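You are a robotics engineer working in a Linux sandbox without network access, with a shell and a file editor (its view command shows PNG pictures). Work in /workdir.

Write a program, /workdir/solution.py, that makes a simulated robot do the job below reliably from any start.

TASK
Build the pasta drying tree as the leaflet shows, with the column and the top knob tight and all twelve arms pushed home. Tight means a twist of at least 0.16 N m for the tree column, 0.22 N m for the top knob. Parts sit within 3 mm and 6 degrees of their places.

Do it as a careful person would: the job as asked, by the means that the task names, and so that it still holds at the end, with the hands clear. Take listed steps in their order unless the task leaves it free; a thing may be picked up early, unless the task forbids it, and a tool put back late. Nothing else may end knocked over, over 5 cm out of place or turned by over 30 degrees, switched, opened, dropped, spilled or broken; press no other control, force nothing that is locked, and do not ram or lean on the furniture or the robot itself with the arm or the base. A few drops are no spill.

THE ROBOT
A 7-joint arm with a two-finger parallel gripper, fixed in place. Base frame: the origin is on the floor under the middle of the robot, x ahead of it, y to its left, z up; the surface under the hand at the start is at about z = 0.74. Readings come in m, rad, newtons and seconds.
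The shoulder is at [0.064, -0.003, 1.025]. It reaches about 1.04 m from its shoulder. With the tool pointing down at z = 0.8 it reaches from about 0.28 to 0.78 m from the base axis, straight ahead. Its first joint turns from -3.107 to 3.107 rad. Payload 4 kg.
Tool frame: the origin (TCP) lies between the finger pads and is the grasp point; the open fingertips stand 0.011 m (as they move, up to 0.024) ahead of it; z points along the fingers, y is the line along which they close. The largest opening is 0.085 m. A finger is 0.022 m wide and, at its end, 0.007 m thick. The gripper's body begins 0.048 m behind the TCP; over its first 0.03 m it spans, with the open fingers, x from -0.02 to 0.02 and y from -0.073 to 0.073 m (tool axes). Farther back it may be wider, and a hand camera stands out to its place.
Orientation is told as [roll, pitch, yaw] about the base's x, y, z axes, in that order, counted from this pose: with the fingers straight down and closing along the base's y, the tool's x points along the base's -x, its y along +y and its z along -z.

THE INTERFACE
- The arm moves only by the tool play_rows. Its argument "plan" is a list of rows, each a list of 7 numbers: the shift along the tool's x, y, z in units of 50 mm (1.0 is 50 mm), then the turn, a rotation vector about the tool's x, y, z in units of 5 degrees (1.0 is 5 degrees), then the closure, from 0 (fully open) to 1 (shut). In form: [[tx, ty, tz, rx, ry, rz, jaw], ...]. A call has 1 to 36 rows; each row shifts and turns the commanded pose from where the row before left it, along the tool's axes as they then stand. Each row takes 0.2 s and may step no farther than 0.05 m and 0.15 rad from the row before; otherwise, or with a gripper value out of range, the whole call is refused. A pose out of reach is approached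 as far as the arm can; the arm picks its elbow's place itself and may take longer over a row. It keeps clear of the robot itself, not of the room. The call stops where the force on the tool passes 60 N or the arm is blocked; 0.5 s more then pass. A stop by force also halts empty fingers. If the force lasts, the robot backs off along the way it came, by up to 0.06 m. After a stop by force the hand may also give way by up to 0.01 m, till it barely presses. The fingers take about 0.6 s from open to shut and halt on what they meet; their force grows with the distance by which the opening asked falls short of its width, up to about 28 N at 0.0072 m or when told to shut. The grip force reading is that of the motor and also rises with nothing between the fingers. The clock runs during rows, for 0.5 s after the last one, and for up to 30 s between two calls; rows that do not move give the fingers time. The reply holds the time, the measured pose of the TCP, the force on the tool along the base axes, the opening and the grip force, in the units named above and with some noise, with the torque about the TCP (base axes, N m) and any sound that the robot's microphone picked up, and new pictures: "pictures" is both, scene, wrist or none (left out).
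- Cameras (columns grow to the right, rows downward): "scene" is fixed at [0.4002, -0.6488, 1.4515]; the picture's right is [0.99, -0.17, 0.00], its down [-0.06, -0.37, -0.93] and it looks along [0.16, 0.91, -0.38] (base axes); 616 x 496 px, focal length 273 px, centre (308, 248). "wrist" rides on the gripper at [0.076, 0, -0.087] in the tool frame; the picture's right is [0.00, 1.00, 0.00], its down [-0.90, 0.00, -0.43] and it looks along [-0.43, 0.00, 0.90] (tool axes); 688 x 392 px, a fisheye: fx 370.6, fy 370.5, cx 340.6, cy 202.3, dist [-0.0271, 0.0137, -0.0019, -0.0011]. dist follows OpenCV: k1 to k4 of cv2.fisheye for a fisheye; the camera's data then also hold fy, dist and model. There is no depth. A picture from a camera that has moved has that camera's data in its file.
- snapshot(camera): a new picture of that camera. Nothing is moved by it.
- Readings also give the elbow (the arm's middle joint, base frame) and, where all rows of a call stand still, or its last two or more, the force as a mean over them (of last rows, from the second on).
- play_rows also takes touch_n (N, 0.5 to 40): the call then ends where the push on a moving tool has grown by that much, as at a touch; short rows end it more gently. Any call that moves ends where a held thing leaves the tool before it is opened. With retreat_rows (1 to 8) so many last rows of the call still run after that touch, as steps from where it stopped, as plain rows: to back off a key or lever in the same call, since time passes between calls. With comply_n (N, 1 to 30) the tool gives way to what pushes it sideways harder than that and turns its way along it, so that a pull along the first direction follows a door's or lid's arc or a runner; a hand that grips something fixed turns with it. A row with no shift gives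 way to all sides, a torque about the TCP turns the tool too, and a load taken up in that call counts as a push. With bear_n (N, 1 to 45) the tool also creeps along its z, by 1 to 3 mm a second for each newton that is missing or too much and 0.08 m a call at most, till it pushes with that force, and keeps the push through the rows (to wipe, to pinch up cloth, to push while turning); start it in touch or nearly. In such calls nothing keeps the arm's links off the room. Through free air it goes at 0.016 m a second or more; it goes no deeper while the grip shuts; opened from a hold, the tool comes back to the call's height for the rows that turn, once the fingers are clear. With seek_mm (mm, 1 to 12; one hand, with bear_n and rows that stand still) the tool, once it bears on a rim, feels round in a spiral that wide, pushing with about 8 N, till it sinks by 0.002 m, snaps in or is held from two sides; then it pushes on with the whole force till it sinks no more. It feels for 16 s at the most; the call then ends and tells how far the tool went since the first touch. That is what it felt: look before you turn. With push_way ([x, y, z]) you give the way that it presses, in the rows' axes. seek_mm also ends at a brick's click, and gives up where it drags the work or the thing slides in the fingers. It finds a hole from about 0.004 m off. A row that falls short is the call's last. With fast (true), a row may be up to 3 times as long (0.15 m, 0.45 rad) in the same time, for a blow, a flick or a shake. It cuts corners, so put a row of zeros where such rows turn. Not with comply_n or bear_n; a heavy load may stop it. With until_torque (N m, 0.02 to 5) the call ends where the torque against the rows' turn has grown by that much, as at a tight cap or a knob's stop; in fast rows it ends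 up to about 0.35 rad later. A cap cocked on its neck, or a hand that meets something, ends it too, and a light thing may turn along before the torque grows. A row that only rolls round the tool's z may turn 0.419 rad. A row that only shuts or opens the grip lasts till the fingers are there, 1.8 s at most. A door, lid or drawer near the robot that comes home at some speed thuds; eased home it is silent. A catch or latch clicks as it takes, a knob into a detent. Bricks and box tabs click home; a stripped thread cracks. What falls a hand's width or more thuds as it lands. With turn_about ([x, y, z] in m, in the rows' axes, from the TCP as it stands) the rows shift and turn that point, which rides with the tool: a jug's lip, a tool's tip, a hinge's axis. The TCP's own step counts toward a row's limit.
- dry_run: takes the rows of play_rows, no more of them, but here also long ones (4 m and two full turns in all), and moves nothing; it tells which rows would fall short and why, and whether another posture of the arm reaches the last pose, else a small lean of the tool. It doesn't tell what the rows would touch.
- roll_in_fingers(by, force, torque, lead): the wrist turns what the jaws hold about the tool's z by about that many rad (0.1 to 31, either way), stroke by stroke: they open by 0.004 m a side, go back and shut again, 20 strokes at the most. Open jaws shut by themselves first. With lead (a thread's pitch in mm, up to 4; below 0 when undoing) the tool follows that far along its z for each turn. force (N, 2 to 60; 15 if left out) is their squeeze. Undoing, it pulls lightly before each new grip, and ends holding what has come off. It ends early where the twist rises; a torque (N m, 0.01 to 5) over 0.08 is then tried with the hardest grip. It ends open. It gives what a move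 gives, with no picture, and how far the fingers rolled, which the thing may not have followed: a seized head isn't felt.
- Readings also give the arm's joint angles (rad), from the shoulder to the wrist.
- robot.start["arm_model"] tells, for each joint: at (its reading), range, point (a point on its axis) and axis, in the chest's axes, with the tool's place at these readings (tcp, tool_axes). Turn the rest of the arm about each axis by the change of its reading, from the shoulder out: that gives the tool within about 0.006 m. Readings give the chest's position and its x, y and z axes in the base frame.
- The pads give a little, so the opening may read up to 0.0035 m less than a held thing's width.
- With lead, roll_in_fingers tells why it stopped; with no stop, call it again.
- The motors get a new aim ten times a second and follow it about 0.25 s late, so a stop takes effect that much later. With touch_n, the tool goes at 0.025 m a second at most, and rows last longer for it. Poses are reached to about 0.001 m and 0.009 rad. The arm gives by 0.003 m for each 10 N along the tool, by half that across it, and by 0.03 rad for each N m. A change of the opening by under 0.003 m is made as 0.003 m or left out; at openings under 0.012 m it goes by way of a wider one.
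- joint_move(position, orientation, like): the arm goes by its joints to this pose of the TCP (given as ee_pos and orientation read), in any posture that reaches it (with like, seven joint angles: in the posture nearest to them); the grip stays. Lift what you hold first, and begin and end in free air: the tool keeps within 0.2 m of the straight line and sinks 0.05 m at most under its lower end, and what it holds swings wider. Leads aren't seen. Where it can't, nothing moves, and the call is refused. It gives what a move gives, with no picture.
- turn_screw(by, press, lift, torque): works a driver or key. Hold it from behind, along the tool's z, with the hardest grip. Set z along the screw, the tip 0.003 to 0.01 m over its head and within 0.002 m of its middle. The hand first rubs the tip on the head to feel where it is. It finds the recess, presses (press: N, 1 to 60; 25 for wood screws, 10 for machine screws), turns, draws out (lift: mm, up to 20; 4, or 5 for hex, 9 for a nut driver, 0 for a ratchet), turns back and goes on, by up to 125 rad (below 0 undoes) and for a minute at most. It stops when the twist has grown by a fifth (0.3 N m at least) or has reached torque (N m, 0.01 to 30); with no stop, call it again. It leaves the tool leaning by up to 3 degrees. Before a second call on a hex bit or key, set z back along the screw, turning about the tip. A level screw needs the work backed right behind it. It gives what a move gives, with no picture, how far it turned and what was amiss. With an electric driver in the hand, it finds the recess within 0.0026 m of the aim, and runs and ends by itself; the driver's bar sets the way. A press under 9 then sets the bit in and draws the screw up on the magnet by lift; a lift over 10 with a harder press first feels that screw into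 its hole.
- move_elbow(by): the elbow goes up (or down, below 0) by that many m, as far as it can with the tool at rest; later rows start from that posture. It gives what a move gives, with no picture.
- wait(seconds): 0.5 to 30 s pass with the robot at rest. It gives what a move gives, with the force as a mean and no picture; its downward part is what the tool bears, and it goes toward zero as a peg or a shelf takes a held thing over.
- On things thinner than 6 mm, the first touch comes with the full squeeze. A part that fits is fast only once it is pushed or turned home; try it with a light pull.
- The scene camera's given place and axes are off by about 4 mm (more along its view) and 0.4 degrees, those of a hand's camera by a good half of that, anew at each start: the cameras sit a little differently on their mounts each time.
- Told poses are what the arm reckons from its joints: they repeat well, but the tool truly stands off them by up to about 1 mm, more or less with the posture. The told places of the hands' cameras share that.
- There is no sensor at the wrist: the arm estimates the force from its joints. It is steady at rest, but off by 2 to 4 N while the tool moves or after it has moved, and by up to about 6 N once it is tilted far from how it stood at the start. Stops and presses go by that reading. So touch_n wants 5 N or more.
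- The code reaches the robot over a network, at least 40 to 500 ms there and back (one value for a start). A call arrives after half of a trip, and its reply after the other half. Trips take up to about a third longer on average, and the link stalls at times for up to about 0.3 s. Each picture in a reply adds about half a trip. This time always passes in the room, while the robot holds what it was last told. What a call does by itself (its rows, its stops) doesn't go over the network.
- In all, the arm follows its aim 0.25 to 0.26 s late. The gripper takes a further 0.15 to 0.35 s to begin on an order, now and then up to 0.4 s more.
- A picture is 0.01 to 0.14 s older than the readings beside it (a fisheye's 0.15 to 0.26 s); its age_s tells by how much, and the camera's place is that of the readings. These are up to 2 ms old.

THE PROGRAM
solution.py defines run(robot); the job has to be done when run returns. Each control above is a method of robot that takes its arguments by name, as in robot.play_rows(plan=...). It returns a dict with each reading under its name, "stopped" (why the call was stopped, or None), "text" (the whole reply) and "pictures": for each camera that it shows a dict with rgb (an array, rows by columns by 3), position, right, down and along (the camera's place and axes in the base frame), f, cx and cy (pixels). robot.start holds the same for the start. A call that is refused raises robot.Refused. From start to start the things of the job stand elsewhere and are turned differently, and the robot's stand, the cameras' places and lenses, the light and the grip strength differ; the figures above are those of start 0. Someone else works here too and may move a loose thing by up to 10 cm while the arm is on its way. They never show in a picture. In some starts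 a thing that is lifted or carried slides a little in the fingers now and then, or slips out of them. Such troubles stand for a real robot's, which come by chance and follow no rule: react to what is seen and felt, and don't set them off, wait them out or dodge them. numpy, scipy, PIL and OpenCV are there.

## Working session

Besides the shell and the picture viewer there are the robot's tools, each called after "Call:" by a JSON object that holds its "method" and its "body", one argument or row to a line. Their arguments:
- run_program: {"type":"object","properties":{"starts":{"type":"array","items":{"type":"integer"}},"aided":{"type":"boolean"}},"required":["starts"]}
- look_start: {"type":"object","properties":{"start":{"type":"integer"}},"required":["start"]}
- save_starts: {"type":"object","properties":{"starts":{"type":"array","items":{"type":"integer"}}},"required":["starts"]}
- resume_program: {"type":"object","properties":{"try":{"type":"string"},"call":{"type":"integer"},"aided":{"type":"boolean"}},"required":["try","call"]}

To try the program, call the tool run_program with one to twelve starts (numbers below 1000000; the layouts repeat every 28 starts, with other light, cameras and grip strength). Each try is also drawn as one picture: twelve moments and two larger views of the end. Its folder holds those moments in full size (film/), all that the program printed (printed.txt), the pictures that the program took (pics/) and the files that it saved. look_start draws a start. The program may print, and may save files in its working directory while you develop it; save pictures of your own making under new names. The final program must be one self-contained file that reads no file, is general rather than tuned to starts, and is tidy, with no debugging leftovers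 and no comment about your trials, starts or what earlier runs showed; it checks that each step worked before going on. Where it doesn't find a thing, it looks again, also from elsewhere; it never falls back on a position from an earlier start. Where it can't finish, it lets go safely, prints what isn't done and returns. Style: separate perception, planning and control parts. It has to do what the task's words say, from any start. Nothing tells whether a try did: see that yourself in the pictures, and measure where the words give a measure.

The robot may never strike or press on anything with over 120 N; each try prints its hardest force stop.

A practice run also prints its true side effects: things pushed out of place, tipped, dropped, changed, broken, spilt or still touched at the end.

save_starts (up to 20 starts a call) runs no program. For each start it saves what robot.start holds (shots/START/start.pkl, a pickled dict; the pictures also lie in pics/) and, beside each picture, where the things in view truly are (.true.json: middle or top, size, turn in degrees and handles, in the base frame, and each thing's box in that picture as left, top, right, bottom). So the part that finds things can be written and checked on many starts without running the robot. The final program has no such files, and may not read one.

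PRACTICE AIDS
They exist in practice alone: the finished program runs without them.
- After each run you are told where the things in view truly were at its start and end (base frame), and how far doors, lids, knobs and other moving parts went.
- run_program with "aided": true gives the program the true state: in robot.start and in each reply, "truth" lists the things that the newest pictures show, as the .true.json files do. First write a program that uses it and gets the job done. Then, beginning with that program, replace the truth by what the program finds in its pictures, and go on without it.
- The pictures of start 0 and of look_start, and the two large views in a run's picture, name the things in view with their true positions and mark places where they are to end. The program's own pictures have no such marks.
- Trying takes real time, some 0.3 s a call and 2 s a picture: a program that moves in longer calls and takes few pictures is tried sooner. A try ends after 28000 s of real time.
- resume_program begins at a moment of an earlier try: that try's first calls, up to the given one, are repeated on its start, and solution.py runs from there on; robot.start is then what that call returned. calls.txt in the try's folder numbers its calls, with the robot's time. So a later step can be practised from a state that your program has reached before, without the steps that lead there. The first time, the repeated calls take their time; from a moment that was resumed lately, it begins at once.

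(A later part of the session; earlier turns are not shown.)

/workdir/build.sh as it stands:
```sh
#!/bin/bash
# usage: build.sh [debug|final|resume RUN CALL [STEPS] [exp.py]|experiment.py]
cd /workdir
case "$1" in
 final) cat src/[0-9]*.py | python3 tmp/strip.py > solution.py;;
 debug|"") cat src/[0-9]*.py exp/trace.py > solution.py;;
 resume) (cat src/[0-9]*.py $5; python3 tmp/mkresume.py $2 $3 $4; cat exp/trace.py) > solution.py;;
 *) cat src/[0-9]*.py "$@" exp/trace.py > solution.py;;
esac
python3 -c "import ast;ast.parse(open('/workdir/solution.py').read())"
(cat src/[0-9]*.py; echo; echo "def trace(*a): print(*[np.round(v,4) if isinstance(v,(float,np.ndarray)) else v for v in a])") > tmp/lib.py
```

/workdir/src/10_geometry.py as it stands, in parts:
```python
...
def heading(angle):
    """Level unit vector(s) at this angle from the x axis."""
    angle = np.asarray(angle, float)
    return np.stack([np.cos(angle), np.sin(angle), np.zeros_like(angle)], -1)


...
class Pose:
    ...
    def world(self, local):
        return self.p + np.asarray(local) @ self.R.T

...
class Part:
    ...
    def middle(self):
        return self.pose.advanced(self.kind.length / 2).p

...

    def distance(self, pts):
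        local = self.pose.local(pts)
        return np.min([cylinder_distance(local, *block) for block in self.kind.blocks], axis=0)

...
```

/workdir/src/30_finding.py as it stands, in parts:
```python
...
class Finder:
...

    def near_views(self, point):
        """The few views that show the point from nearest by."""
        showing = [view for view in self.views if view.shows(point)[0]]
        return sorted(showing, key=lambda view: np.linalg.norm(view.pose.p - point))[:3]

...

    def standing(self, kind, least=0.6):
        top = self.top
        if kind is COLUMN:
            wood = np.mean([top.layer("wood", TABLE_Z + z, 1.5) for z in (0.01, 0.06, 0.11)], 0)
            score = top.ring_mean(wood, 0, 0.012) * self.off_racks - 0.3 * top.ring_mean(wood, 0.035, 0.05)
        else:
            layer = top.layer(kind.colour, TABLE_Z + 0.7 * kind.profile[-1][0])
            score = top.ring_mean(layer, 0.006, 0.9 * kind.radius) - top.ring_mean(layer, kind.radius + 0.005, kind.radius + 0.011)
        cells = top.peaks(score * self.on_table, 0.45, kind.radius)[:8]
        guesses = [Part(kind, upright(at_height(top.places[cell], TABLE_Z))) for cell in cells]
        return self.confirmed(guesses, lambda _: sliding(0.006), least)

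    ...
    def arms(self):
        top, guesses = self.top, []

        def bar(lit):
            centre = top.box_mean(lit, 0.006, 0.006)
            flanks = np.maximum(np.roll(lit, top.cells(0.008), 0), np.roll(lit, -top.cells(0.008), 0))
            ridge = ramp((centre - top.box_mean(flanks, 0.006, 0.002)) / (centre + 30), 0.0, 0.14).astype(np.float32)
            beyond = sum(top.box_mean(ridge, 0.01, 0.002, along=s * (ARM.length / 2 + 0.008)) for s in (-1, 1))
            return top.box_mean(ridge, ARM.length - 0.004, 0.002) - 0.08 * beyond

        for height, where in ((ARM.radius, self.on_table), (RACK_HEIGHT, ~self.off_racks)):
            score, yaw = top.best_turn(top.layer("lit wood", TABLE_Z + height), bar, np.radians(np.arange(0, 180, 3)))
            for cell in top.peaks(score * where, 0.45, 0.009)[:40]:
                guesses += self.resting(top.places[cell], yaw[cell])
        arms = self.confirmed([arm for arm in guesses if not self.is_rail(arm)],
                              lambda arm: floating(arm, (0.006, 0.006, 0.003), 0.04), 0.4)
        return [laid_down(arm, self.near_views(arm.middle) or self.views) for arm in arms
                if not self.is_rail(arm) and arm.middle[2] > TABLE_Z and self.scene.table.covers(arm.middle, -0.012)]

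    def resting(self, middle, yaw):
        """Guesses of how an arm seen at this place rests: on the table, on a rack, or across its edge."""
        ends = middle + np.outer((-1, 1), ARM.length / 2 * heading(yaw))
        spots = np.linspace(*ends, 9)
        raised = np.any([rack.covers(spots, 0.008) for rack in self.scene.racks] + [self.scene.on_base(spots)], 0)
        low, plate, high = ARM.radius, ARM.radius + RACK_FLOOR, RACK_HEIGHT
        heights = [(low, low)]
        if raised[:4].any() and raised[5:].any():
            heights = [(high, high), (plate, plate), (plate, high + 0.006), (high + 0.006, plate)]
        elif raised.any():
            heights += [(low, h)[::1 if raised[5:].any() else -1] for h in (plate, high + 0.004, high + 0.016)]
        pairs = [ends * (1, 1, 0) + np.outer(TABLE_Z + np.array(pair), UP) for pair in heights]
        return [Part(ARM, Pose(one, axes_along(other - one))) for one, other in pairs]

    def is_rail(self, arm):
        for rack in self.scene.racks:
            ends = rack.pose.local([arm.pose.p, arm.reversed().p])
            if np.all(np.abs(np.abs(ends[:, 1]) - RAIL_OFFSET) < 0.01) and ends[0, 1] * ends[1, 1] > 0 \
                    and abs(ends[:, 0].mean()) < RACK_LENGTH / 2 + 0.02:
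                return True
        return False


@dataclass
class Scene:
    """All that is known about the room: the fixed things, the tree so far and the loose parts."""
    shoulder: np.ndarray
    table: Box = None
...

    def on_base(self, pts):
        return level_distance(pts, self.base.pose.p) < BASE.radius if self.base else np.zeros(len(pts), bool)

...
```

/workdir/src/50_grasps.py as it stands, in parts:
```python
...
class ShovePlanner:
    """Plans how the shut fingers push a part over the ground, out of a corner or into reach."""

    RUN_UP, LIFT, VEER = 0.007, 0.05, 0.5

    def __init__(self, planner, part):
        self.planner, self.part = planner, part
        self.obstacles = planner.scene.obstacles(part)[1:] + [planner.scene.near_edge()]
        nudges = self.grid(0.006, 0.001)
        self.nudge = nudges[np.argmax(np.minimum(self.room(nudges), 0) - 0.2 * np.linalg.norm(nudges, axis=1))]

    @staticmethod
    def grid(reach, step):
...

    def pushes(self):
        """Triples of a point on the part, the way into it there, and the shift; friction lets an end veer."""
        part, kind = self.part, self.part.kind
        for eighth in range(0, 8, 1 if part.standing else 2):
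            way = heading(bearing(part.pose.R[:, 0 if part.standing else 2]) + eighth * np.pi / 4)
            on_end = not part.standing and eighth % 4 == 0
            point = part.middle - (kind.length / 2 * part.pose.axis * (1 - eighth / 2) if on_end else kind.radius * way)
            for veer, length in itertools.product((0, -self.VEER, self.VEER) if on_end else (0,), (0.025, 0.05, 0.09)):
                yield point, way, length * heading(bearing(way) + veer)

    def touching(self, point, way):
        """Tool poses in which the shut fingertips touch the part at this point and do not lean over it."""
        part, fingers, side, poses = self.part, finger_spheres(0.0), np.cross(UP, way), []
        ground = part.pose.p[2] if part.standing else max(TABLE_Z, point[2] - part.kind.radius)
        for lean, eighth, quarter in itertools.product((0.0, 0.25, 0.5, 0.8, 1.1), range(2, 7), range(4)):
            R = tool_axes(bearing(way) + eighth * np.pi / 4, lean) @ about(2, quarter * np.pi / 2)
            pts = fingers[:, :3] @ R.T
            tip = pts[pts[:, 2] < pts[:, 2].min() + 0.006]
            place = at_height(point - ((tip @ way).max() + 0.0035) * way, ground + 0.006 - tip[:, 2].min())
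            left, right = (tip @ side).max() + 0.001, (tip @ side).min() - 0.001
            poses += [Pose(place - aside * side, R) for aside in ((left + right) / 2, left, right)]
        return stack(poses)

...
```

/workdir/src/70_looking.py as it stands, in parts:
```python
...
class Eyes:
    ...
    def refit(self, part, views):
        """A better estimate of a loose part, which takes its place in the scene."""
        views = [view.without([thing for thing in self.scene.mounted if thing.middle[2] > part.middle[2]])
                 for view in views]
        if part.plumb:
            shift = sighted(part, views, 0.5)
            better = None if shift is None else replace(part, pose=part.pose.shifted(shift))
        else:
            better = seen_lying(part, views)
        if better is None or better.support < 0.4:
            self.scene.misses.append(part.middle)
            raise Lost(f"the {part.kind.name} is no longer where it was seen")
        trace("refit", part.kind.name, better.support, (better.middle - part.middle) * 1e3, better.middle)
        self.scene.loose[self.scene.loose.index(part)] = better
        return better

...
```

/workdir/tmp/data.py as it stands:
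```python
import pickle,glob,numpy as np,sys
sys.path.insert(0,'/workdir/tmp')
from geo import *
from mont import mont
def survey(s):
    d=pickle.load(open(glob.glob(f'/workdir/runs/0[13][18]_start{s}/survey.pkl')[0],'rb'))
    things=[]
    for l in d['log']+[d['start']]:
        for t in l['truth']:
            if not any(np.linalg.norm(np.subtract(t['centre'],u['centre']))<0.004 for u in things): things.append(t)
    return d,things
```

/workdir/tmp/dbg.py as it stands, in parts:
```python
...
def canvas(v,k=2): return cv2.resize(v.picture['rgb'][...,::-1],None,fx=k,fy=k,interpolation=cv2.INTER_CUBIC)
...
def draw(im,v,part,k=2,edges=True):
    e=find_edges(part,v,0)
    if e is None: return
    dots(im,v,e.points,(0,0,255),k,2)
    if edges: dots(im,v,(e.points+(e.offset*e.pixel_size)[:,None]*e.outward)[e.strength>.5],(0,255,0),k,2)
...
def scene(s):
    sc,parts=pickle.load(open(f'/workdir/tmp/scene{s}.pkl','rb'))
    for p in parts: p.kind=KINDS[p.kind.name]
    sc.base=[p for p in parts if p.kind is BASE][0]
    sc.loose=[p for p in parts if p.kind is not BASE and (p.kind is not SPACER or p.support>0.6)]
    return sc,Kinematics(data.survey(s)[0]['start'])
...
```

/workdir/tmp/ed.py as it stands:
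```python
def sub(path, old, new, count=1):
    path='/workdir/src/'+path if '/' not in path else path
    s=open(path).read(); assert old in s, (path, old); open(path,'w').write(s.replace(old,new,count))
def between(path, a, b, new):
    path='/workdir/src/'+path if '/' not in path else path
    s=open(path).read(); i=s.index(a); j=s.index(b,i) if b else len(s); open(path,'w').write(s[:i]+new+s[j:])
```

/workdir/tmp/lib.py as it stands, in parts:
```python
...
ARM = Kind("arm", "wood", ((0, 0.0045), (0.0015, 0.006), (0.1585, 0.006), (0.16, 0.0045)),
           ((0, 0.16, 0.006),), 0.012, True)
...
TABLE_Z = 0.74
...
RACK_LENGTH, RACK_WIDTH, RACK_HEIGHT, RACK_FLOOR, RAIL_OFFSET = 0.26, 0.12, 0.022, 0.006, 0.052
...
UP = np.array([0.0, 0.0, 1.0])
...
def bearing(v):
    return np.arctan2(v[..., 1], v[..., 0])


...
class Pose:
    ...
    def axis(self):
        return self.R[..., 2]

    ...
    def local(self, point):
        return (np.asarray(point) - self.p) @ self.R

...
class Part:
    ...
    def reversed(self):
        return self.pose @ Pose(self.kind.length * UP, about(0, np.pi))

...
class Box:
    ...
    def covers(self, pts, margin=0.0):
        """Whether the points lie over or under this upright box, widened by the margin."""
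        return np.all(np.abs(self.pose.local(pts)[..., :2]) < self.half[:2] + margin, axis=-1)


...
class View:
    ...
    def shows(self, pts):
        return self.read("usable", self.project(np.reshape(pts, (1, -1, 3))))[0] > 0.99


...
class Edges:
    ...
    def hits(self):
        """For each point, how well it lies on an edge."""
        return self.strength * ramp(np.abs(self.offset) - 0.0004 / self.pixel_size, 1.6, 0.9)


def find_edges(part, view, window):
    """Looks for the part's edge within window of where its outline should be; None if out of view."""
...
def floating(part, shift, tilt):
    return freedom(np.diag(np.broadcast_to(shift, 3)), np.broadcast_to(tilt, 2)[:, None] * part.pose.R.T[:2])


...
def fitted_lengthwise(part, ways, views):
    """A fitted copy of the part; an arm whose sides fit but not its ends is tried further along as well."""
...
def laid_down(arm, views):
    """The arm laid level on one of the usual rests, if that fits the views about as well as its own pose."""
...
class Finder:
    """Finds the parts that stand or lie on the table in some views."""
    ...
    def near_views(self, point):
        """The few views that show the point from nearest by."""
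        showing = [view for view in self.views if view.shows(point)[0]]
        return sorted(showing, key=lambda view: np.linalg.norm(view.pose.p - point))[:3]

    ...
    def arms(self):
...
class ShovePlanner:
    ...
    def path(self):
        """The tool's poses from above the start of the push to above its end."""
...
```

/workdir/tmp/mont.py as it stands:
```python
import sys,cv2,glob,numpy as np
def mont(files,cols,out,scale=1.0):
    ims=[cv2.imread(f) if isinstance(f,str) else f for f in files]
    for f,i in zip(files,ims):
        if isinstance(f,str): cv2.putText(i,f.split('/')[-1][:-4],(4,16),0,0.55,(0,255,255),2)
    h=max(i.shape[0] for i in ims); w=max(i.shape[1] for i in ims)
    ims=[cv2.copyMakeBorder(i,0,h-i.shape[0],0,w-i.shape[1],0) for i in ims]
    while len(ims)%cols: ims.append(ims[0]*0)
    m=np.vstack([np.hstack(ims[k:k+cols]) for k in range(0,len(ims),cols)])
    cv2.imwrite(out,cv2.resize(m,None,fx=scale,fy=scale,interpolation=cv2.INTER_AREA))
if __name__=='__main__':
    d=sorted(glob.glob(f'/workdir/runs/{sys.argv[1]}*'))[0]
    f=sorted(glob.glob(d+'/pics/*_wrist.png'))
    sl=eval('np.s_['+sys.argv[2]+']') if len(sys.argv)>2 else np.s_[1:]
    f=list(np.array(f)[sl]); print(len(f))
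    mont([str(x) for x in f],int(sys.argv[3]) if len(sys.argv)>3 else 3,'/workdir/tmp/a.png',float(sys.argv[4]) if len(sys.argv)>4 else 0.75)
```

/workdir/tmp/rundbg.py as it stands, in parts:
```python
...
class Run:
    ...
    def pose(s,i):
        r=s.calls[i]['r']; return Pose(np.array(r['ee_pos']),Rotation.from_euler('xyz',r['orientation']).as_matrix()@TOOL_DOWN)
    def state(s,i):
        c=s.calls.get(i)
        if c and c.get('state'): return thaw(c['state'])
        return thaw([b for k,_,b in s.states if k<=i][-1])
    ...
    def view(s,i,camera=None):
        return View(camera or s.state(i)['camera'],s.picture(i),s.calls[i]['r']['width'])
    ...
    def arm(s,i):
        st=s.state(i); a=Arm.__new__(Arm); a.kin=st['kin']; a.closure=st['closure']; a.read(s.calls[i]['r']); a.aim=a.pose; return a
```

View /workdir/tmp/a.png

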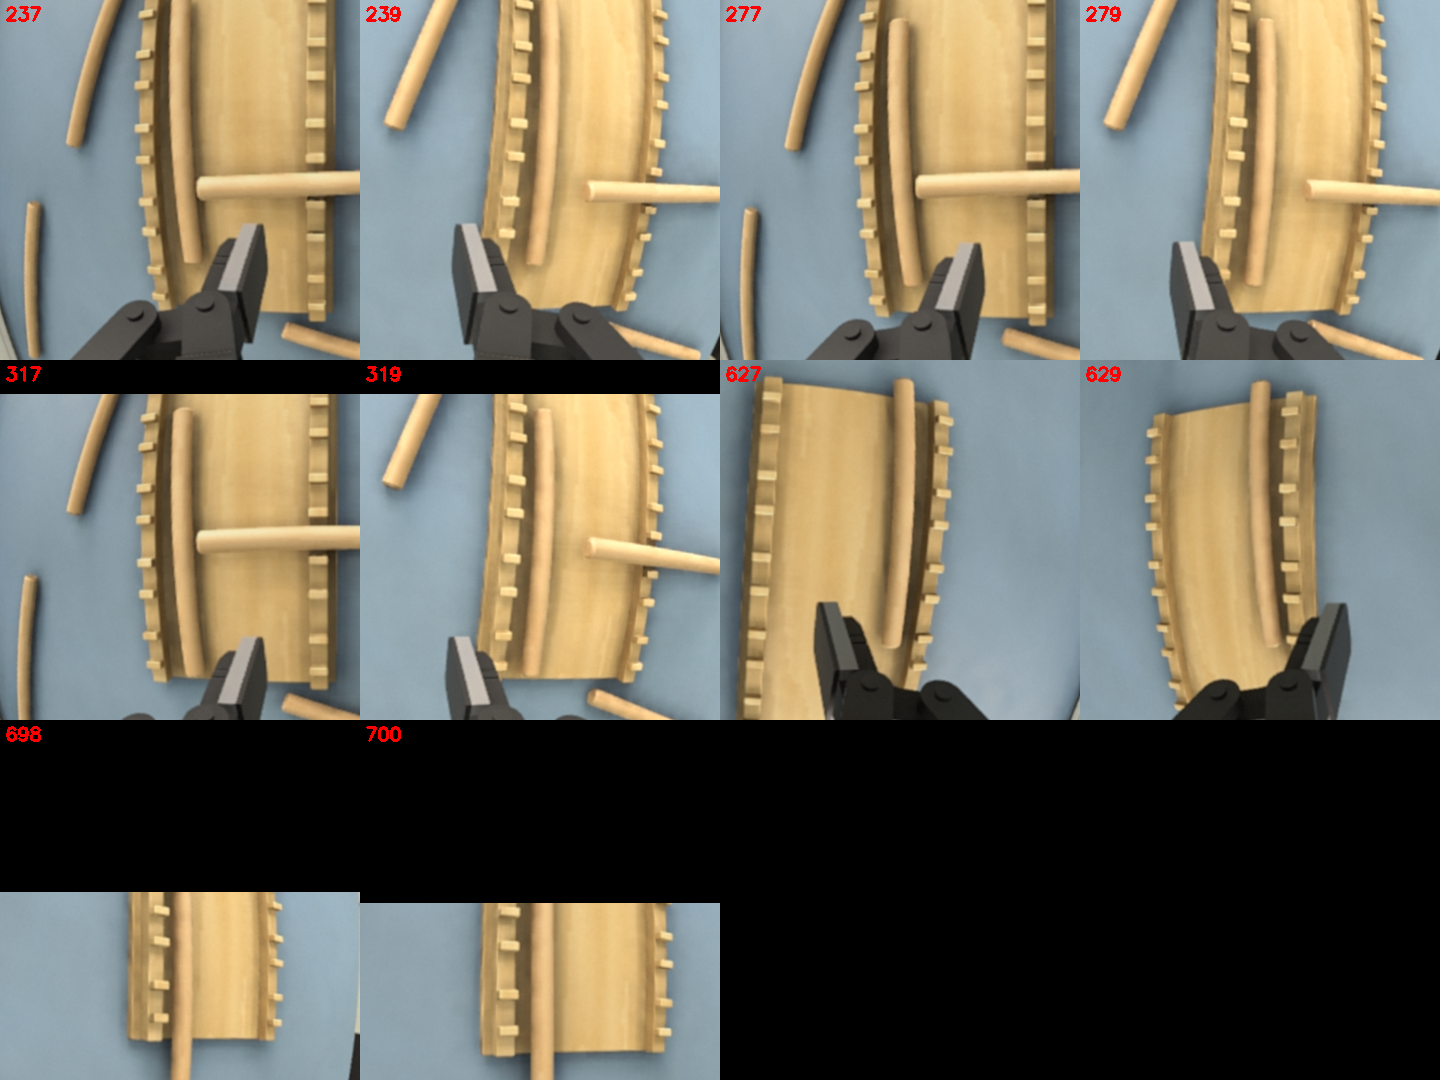

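```bash
cd /workdir; cat > tmp/t_j.py <<'E'
import sys,time; sys.path.insert(0,'/workdir/tmp')
from rundbg import *
r=Run('044_start33')
for i in (357,542,548,673,700):
    sc=r.state(i)['scene']
    print(i)
    for a in sc.loose:
        if a.support<0.75 or len(sc.loose)<3: print('   ',a.middle,np.degrees(bearing(a.pose.axis)).round(),a.pose.axis[2].round(2),round(a.support,2),[k.pose.local([a.pose.p,a.reversed().p]).round(3).tolist() for k in sc.racks if k.covers(a.middle,0.03)])
ims=[]
for i in (540,542,671,673):
    if i in r.pics:
        v=r.view(i); sc=r.state(i)['scene']; im=canvas(v) 
        for a in sc.loose: draw(im,v,a)
        ims.append(im)
print([i for i in r.pics if 535<i<550 or 636<i<675])
cv2.imwrite('tmp/a.png',cv2.resize(np.vstack([np.hstack(ims[k:k+2]) for k in range(0,len(ims),2)]),(1376,784)))
E
grep -n "^def " -A6 tmp/dbg.py | head -60; python3 tmp/t_j.py
```

```text
7:def canvas(v,k=2): return cv2.resize(v.picture['rgb'][...,::-1],None,fx=k,fy=k,interpolation=cv2.INTER_CUBIC)
8:def dots(im,v,pts,col,k=2,r=1):
9-    for u in v.project(np.reshape(pts,(-1,3))): cv2.circle(im,(int((u[0]+.5)*k*16-8),int((u[1]+.5)*k*16-8)),r*16//2,col,-1,cv2.LINE_AA,4)
10:def draw(im,v,part,k=2,edges=True):
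11-    e=find_edges(part,v,0)
12-    if e is None: return
13-    dots(im,v,e.points,(0,0,255),k,2)
14-    if edges: dots(im,v,(e.points+(e.offset*e.pixel_size)[:,None]*e.outward)[e.strength>.5],(0,255,0),k,2)
15:def crop(im,v,p,w,h,k=2):
16-    u=(v.project(np.reshape(p,(1,3)))[0]*k).astype(int); im=cv2.copyMakeBorder(im,h,h,w,w,0)
17-    return im[max(0,u[1]+h//2):u[1]+h//2+h,max(0,u[0]+w//2):u[0]+w//2+w].copy()
18:def svs(s):
19-    d,th=data.survey(s); cam=HandCamera(); cam.learn_tint([l['pic'] for l in d['log']])
20-    return [View(cam,l['pic'],0.085) for l in d['log']],th,d
21-import pickle
22-KINDS={k.name:k for k in (BASE,COLUMN,HUB,SPACER,KNOB,ARM)}
23:def scene(s):
24-    sc,parts=pickle.load(open(f'/workdir/tmp/scene{s}.pkl','rb'))
25-    for p in parts: p.kind=KINDS[p.kind.name]
26-    sc.base=[p for p in parts if p.kind is BASE][0]
27-    sc.loose=[p for p in parts if p.kind is not BASE and (p.kind is not SPACER or p.support>0.6)]
28-    return sc,Kinematics(data.survey(s)[0]['start'])
29:def tree(sc):
30-    ax=sc.base.pose.p
31-    sc.mounted=[Part(COLUMN,upright(at_height(ax,TABLE_Z+BASE_HEIGHT)))]
32-    for l in range(3):
33-        sc.mounted+=[Part(HUB,upright(at_height(ax,hub_foot(l)))),Part(SPACER,upright(at_height(ax,hub_foot(l)+HUB.length)))]
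34-    sc.mounted+=[Part(KNOB,upright(at_height(ax,hub_foot(3))))]
35-    sc.loose=sc.of_kind(ARM)
--
37:def cal(s):
38-    d=pickle.load(open(sorted(glob.glob(f'/workdir/runs/0[34][90]_start{s}/survey.pkl'))[-1],'rb'))
39-    cam=HandCamera(); cam.learn_tint([l['pic'] for l in d['log'] if l['tag']=='sweep'])
40-    things=[]
41-    for l in d['log']+[d['start']]:
42-        for t in l['truth']:
43-            if not any(np.linalg.norm(np.subtract(t['centre'],u['centre']))<0.004 for u in things): things.append(t)
357
    [0.5798 0.396  0.762 ] 3.0 0.0 0.74 [[[0.027, 0.078, 0.022], [0.025, -0.082, 0.022]]]
    [0.6222 0.4273 0.7672] 88.0 -0.17 0.58 [[[-0.024, -0.038, 0.04], [0.133, -0.053, 0.014]]]
542
    [0.5798 0.396  0.762 ] 3.0 0.0 0.74 [[[0.027, 0.078, 0.022], [0.025, -0.082, 0.022]]]
    [0.6222 0.4273 0.7672] 88.0 -0.17 0.58 [[[-0.024, -0.038, 0.04], [0.133, -0.053, 0.014]]]
548
    [0.5798 0.396  0.762 ] 3.0 0.0 0.74 [[[0.027, 0.078, 0.022], [0.025, -0.082, 0.022]]]
    [0.6274 0.4296 0.7582] 92.0 -0.13 0.43 [[[-0.022, -0.049, 0.028], [0.136, -0.054, 0.008]]]
673
    [0.3731 0.1141 0.7513] 117.0 -0.04 1.0 []
700
    [ 0.5341 -0.1438  0.752 ] 95.0 0.0 0.75 [[[0.002, -0.03, 0.012], [0.162, -0.029, 0.012]]]
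[538, 540, 542, 643, 645, 648, 650, 652, 654, 656, 658, 660, 662, 664, 667, 669, 671, 673]
```

```bash
cd /workdir; cat > tmp/t_j.py <<'E'
import sys,time; sys.path.insert(0,'/workdir/tmp')
from rundbg import *
r=Run('044_start33')
sc=r.state(671)['scene']; a=sc.loose[0]
vs=[r.view(i) for i in r.pics if 643<=i<=664]
f=Finder(vs,replace(sc,loose=[]))
nv=f.near_views(a.middle); ims=[]
for v in nv:
    e=find_edges(a,v,0); print(None if e is None else (len(e.hits),e.hits.mean()))
    im=canvas(v); im[cv2.resize(v.maps['usable'],None,fx=2,fy=2)<0.5]//=2; draw(im,v,a); ims.append(im)
print(len(nv))
for p in f.arms(): print(p.middle,p.support,[None if (e:=find_edges(p,v,0)) is None else len(e.hits) for v in f.near_views(p.middle)])
if ims: cv2.imwrite('tmp/a.png',np.vstack(ims[:2]))
E
python3 tmp/t_j.py
```

```text
(96, np.float64(0.0))
(131, np.float64(0.0))
2
[0.3731 0.1141 0.7513] 1.0 [96, 131]
[ 0.5339 -0.1444  0.752 ] 0.7319603142600157 [142, 156, 68]
[ 0.5633 -0.1717  0.7563] 0.42131414158699104 [105, 131, 164]
```

View /workdir/tmp/a.png

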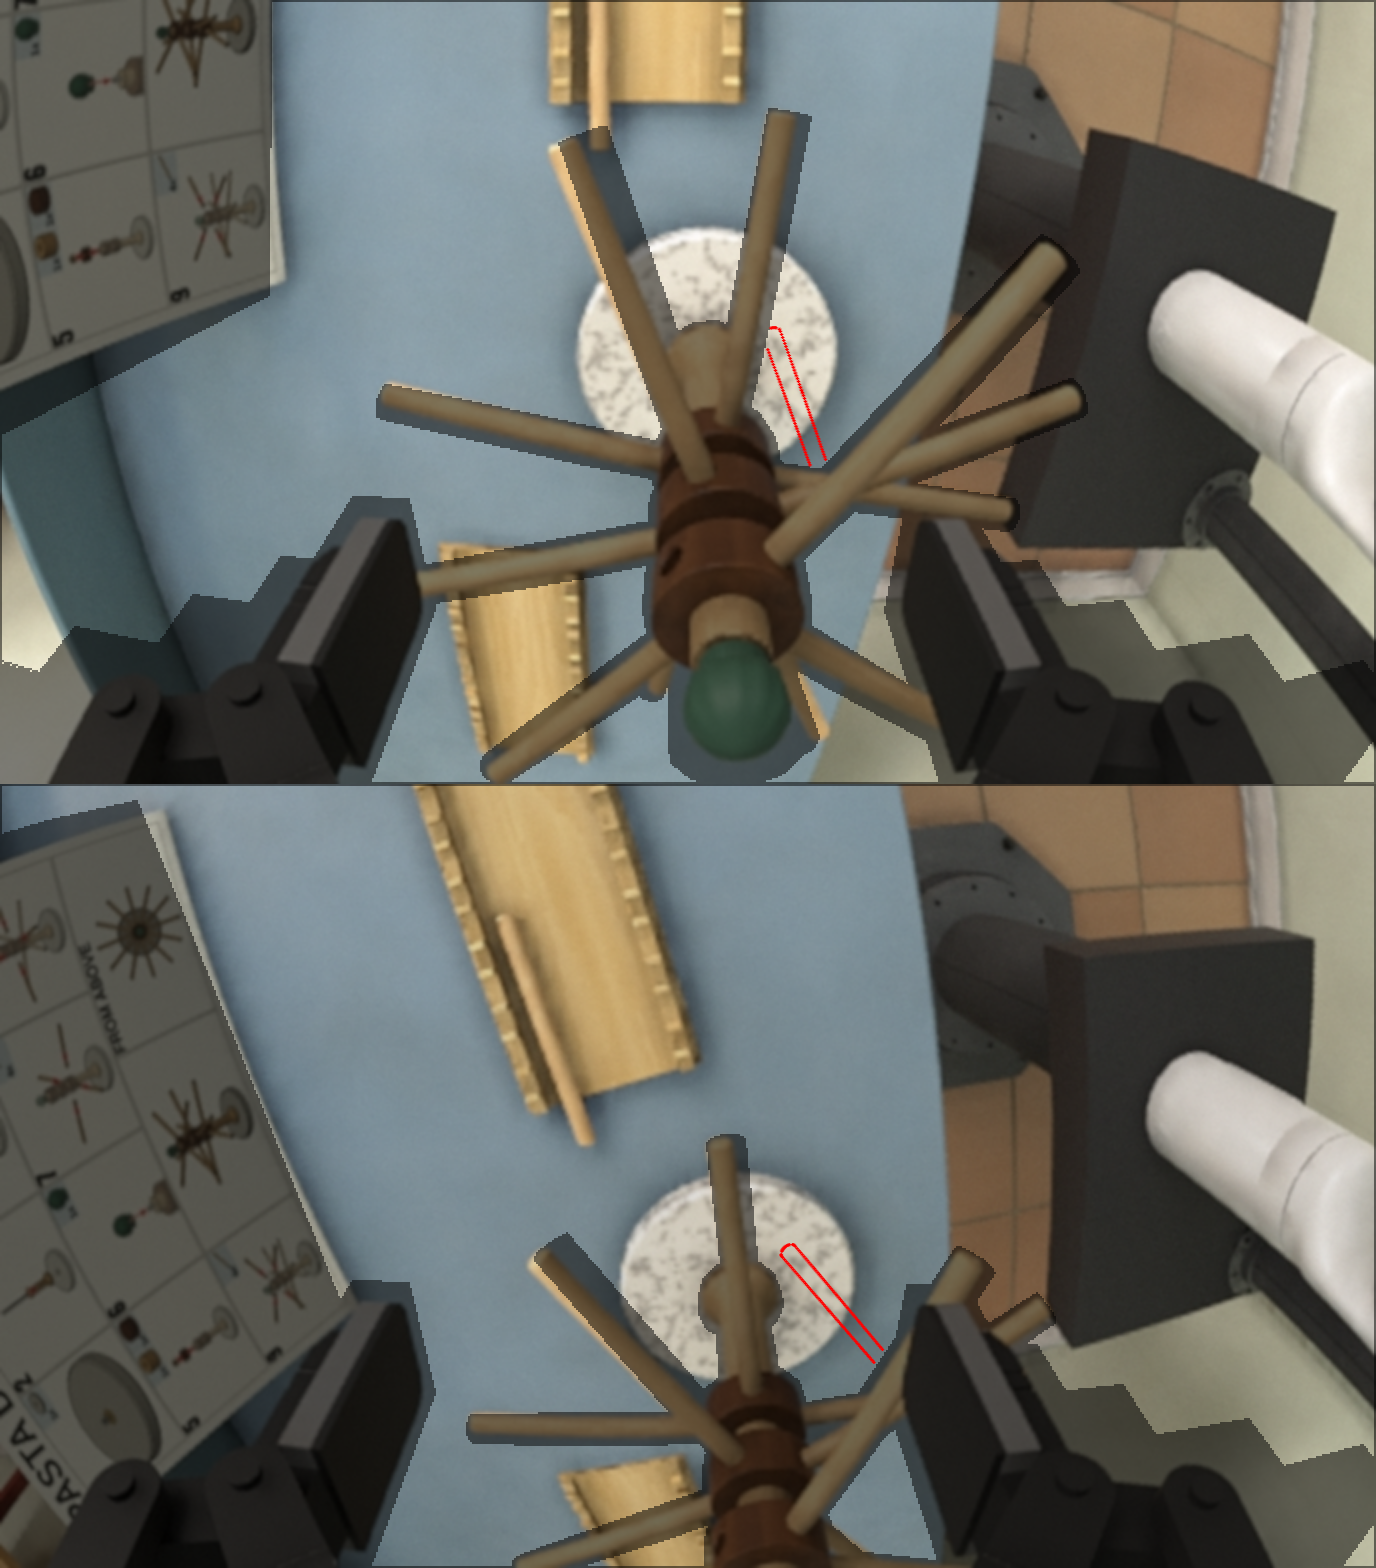

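```bash
cd /workdir; cat > tmp/e4.py <<'E'
import sys; sys.path.insert(0,'/workdir/tmp')
from ed import *
f='src/10_geometry.py'
sub(f,'''    def distance(self, pts):
        local = self.pose.local(pts)
''','''    def core(self):
        """Points along the axis of the coloured portion."""
        return self.pose.world(np.outer(np.linspace(0.1, 0.9, 7) * self.kind.profile[-1][0], UP))

    def distance(self, pts):
        local = self.pose.local(pts)
''')
f='src/30_finding.py'
between(f,'    def near_views(self, point):','    def standing(self, kind','''    def near_views(self, part):
        """The few views that show the most of a part from nearest by."""
        shares = [(view.shows(part.core()).mean(), view) for view in self.views]
        shares.sort(key=lambda pair: np.linalg.norm(pair[1].pose.p - part.middle) / (0.5 + pair[0]))
        return [view for share, view in shares if share > 0.3][:3]

    def confirmed(self, guesses, ways, least):
        """The guesses that fit edges."""
        parts = [fitted_lengthwise(guess, ways, views) for guess in guesses if (views := self.near_views(guess))]
        return self.distinct([part for part in parts if part.support >= least])

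    @staticmethod
    def distinct(parts):
        """The parts, best first, without those that lie over or under a better one."""
        kept = []
        for part in sorted(parts, key=lambda p: -p.support):
            gaps = [np.sort(k.distance(part.core() * (1, 1, 0) + k.middle[2] * UP))[2] for k in kept]
            if min(gaps, default=1) > 0.001:
                kept.append(part)
        return kept

''')
between(f,'''        arms = self.confirmed([arm for arm in guesses''','    def resting(self','''        arms = self.confirmed([arm for arm in guesses if not self.scene.is_rail(arm)],
                              lambda arm: floating(arm, (0.006, 0.006, 0.003), 0.04), 0.4)
        arms = [laid_down(arm, views) for arm in arms if arm.middle[2] > TABLE_Z and (views := self.near_views(arm))]
        return [arm for arm in arms if not self.scene.is_rail(arm) and self.scene.table.covers(arm.middle, -0.012)]

''')
between(f,'''
    def is_rail(self, arm):''','''

@dataclass
class Scene''','')
sub(f,'''    def on_base(self, pts):''','''    def is_rail(self, arm):
        """Whether what was taken for an arm is the rail of a rack."""
        for rack in self.racks:
            ends = rack.pose.local([arm.pose.p, arm.reversed().p])
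            along, across, _ = np.abs(ends.mean(0))
            if abs(across - RAIL_OFFSET) < 0.009 and np.ptp(ends[:, 1]) < 0.025 and along < RACK_LENGTH / 2 + 0.02:
                return True
        return False

    def on_base(self, pts):''')
f='src/70_looking.py'
sub(f,'''if better is None or better.support < 0.4:''','''if better is None or better.support < 0.4 or part.kind is ARM and self.scene.is_rail(better):''')
f='src/50_grasps.py'
sub(f,'''    RUN_UP, LIFT, VEER = 0.007, 0.05, 0.5
''','''    RUN_UP, LIFT = 0.007, 0.05
''')
between(f,'    def pushes(self):','    def touching(self','''    def pushes(self):
        """Triples of a point on the part, the way into it there, and the shift."""
        part, kind = self.part, self.part.kind
        for eighth in range(0, 8, 1 if part.standing else 2):
            way = heading(bearing(part.pose.R[:, 0 if part.standing else 2]) + eighth * np.pi / 4)
            on_end = not part.standing and eighth % 4 == 0
            point = part.middle - (kind.length / 2 * part.pose.axis * (1 - eighth / 2) if on_end else kind.radius * way)
            for length in (0.025, 0.05, 0.08, 0.11, 0.15):
                yield point, way, length * way

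''')
E
python3 tmp/e4.py && ./build.sh && sed -n '/def resting/,/^class Scene/p' src/30_finding.py | tail -12; cat tmp/t_scene.py; python3 tmp/t_shove.py
```

```text
        low, plate, high = ARM.radius, ARM.radius + RACK_FLOOR, RACK_HEIGHT
        heights = [(low, low)]
        if raised[:4].any() and raised[5:].any():
            heights = [(high, high), (plate, plate), (plate, high + 0.006), (high + 0.006, plate)]
        elif raised.any():
            heights += [(low, h)[::1 if raised[5:].any() else -1] for h in (plate, high + 0.004, high + 0.016)]
        pairs = [ends * (1, 1, 0) + np.outer(TABLE_Z + np.array(pair), UP) for pair in heights]
        return [Part(ARM, Pose(one, axes_along(other - one))) for one, other in pairs]


@dataclass
class Scene:
import sys,time,types; sys.path.insert(0,'/workdir/tmp')
from dbg import *
import pickle
SH=np.array([0.06,0,1.025])
def pic(views,sc,parts,th=()):
    area=Box(sc.table.pose,sc.table.half+0.02); top=TopView(views,area,0.002)
    for v in views:
        for i,n in enumerate('rgb'): v.maps[n]=v.rgb[...,i].copy()
    im=np.dstack([top.layer(n,0.75,0.15) for n in 'bgr']).astype(np.uint8).copy()
    def px(p): return tuple(np.round((area.pose.local(p)[:2]+area.half[:2])/0.002).astype(int))
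    def box(b,col,c):
        q=[px(b.pose.world(np.array(k)*b.half)) for k in c]; cv2.polylines(im,[np.array(q)],True,col,1)
    flat=[(1,1,0),(1,-1,0),(-1,-1,0),(-1,1,0)]
    box(sc.table,(0,0,255),flat)
    for r in sc.racks: box(r,(0,0,255),flat)
    if sc.leaflet: box(sc.leaflet,(0,0,255),[(0,1,1),(0,1,-1),(0,-1,-1),(0,-1,1)])
    for p in parts:
        if p.kind is ARM: cv2.line(im,px(p.pose.p),px(p.reversed().p),(200,0,200),1)
        else: cv2.circle(im,px(p.pose.p),int(p.kind.radius/0.002)+3,dict(base=(0,0,0),hub=(0,255,255),spacer=(255,0,0),knob=(0,255,0),column=(0,0,255))[p.kind.name],2)
    return np.ascontiguousarray(im[::-1])
def load(s):
    if glob.glob(f'/workdir/runs/0[34][90]_start{s}/survey.pkl'):
        cam,vs,th,d=cal(s); vs=[v for v in vs if v.tag=='sweep']
    else: vs,th,d=svs(s)
    return vs,th
def prepared(s):
    vs,th=load(s)
    tb=find_table(vs,SH); lf=find_leaflet(vs,tb); sc=Scene(SH,tb,lf,find_racks([v.without([lf]) for v in vs],tb))
    f=Finder(vs,sc); parts=f.standing(BASE)[:1]+f.standing(HUB)[:3]
    OutlineFit(parts,[sliding(0.01)]*len(parts),vs,True).run(0.008)
    return vs,th,sc
if __name__=='__main__':
  ims=[]
  for s in eval(sys.argv[1]):
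    t0=time.time(); vs,th,sc=prepared(s)
    t1=time.time(); f=Finder(vs,sc); parts=[]; txt=''
    for k in (BASE,COLUMN,HUB,SPACER,KNOB,ARM):
        ps=f.arms() if k is ARM else f.standing(k); parts+=ps
        txt+=f" {k.name[0]}{len(ps)}:"+','.join(f'{p.support*100:.0f}' for p in (ps if k is not ARM else ps[9:]))
    err=[]
    for t in th:
        c=[p for p in parts if p.kind.name==t['name'].split()[-1]]
        e=min([p.middle-t['centre'] for p in c],key=np.linalg.norm,default=np.ones(3))
        if np.linalg.norm(e)>0.008: txt+=f"\n     MISS {t['name']} {t['centre']} {np.round(e*1e3)}"
        else: err.append(e)
    print(s,f"{t1-t0:.0f}s {time.time()-t1:.0f}s",'racks',len(sc.racks),len(th),np.round(np.std(err,0)*1e3,1),txt)
    ims.append(pic(vs,sc,parts))
    pickle.dump((sc,parts),open(f'/workdir/tmp/scene{s}.pkl','wb'))
  mont(ims,7,'/workdir/tmp/a.png',0.75 if len(ims)>5 else 1)
part [ 0.8878 -0.0113  0.746 ] 68.0 cornered False
  nudge [0. 0. 0.] goals 2 [-0.12 -0.14  0.  ]
  start [0.9135 0.0798 0.7679] shift [-0.0572 -0.1387  0.    ] axis [ 0.4432 -0.1829 -0.8776] x [-0.8112  0.3348 -0.4794] 0.5s
  free
part [ 0.5392 -0.2113  0.752 ] 97.0 cornered True
  nudge [0. 0. 0.] goals 27 [-0.02 -0.    0.  ]
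  start [ 0.5414 -0.3057  0.7727] shift [-0.0093  0.0795  0.    ] axis [-0.  0. -1.] x [-0.9932 -0.1164  0.    ] 1.2s
  free
part [ 0.796 -0.198  0.746] -94.0 cornered True
  nudge [0. 0. 0.] goals 50 [-0.04 -0.    0.  ]
  start [ 0.7906 -0.0953  0.7669] shift [-0.0017 -0.0249  0.    ] axis [ 0.1623 -0.1867 -0.9689] x [-0.7547 -0.6561 -0.    ] 1.2s
  nudge [0. 0. 0.] goals 43 [-0.04 -0.    0.  ]
   the arm lies where it can neither be picked up nor pushed away
[(array([ 0.7942, -0.1999,  0.752 ]), 0.8644600493179447)]
```

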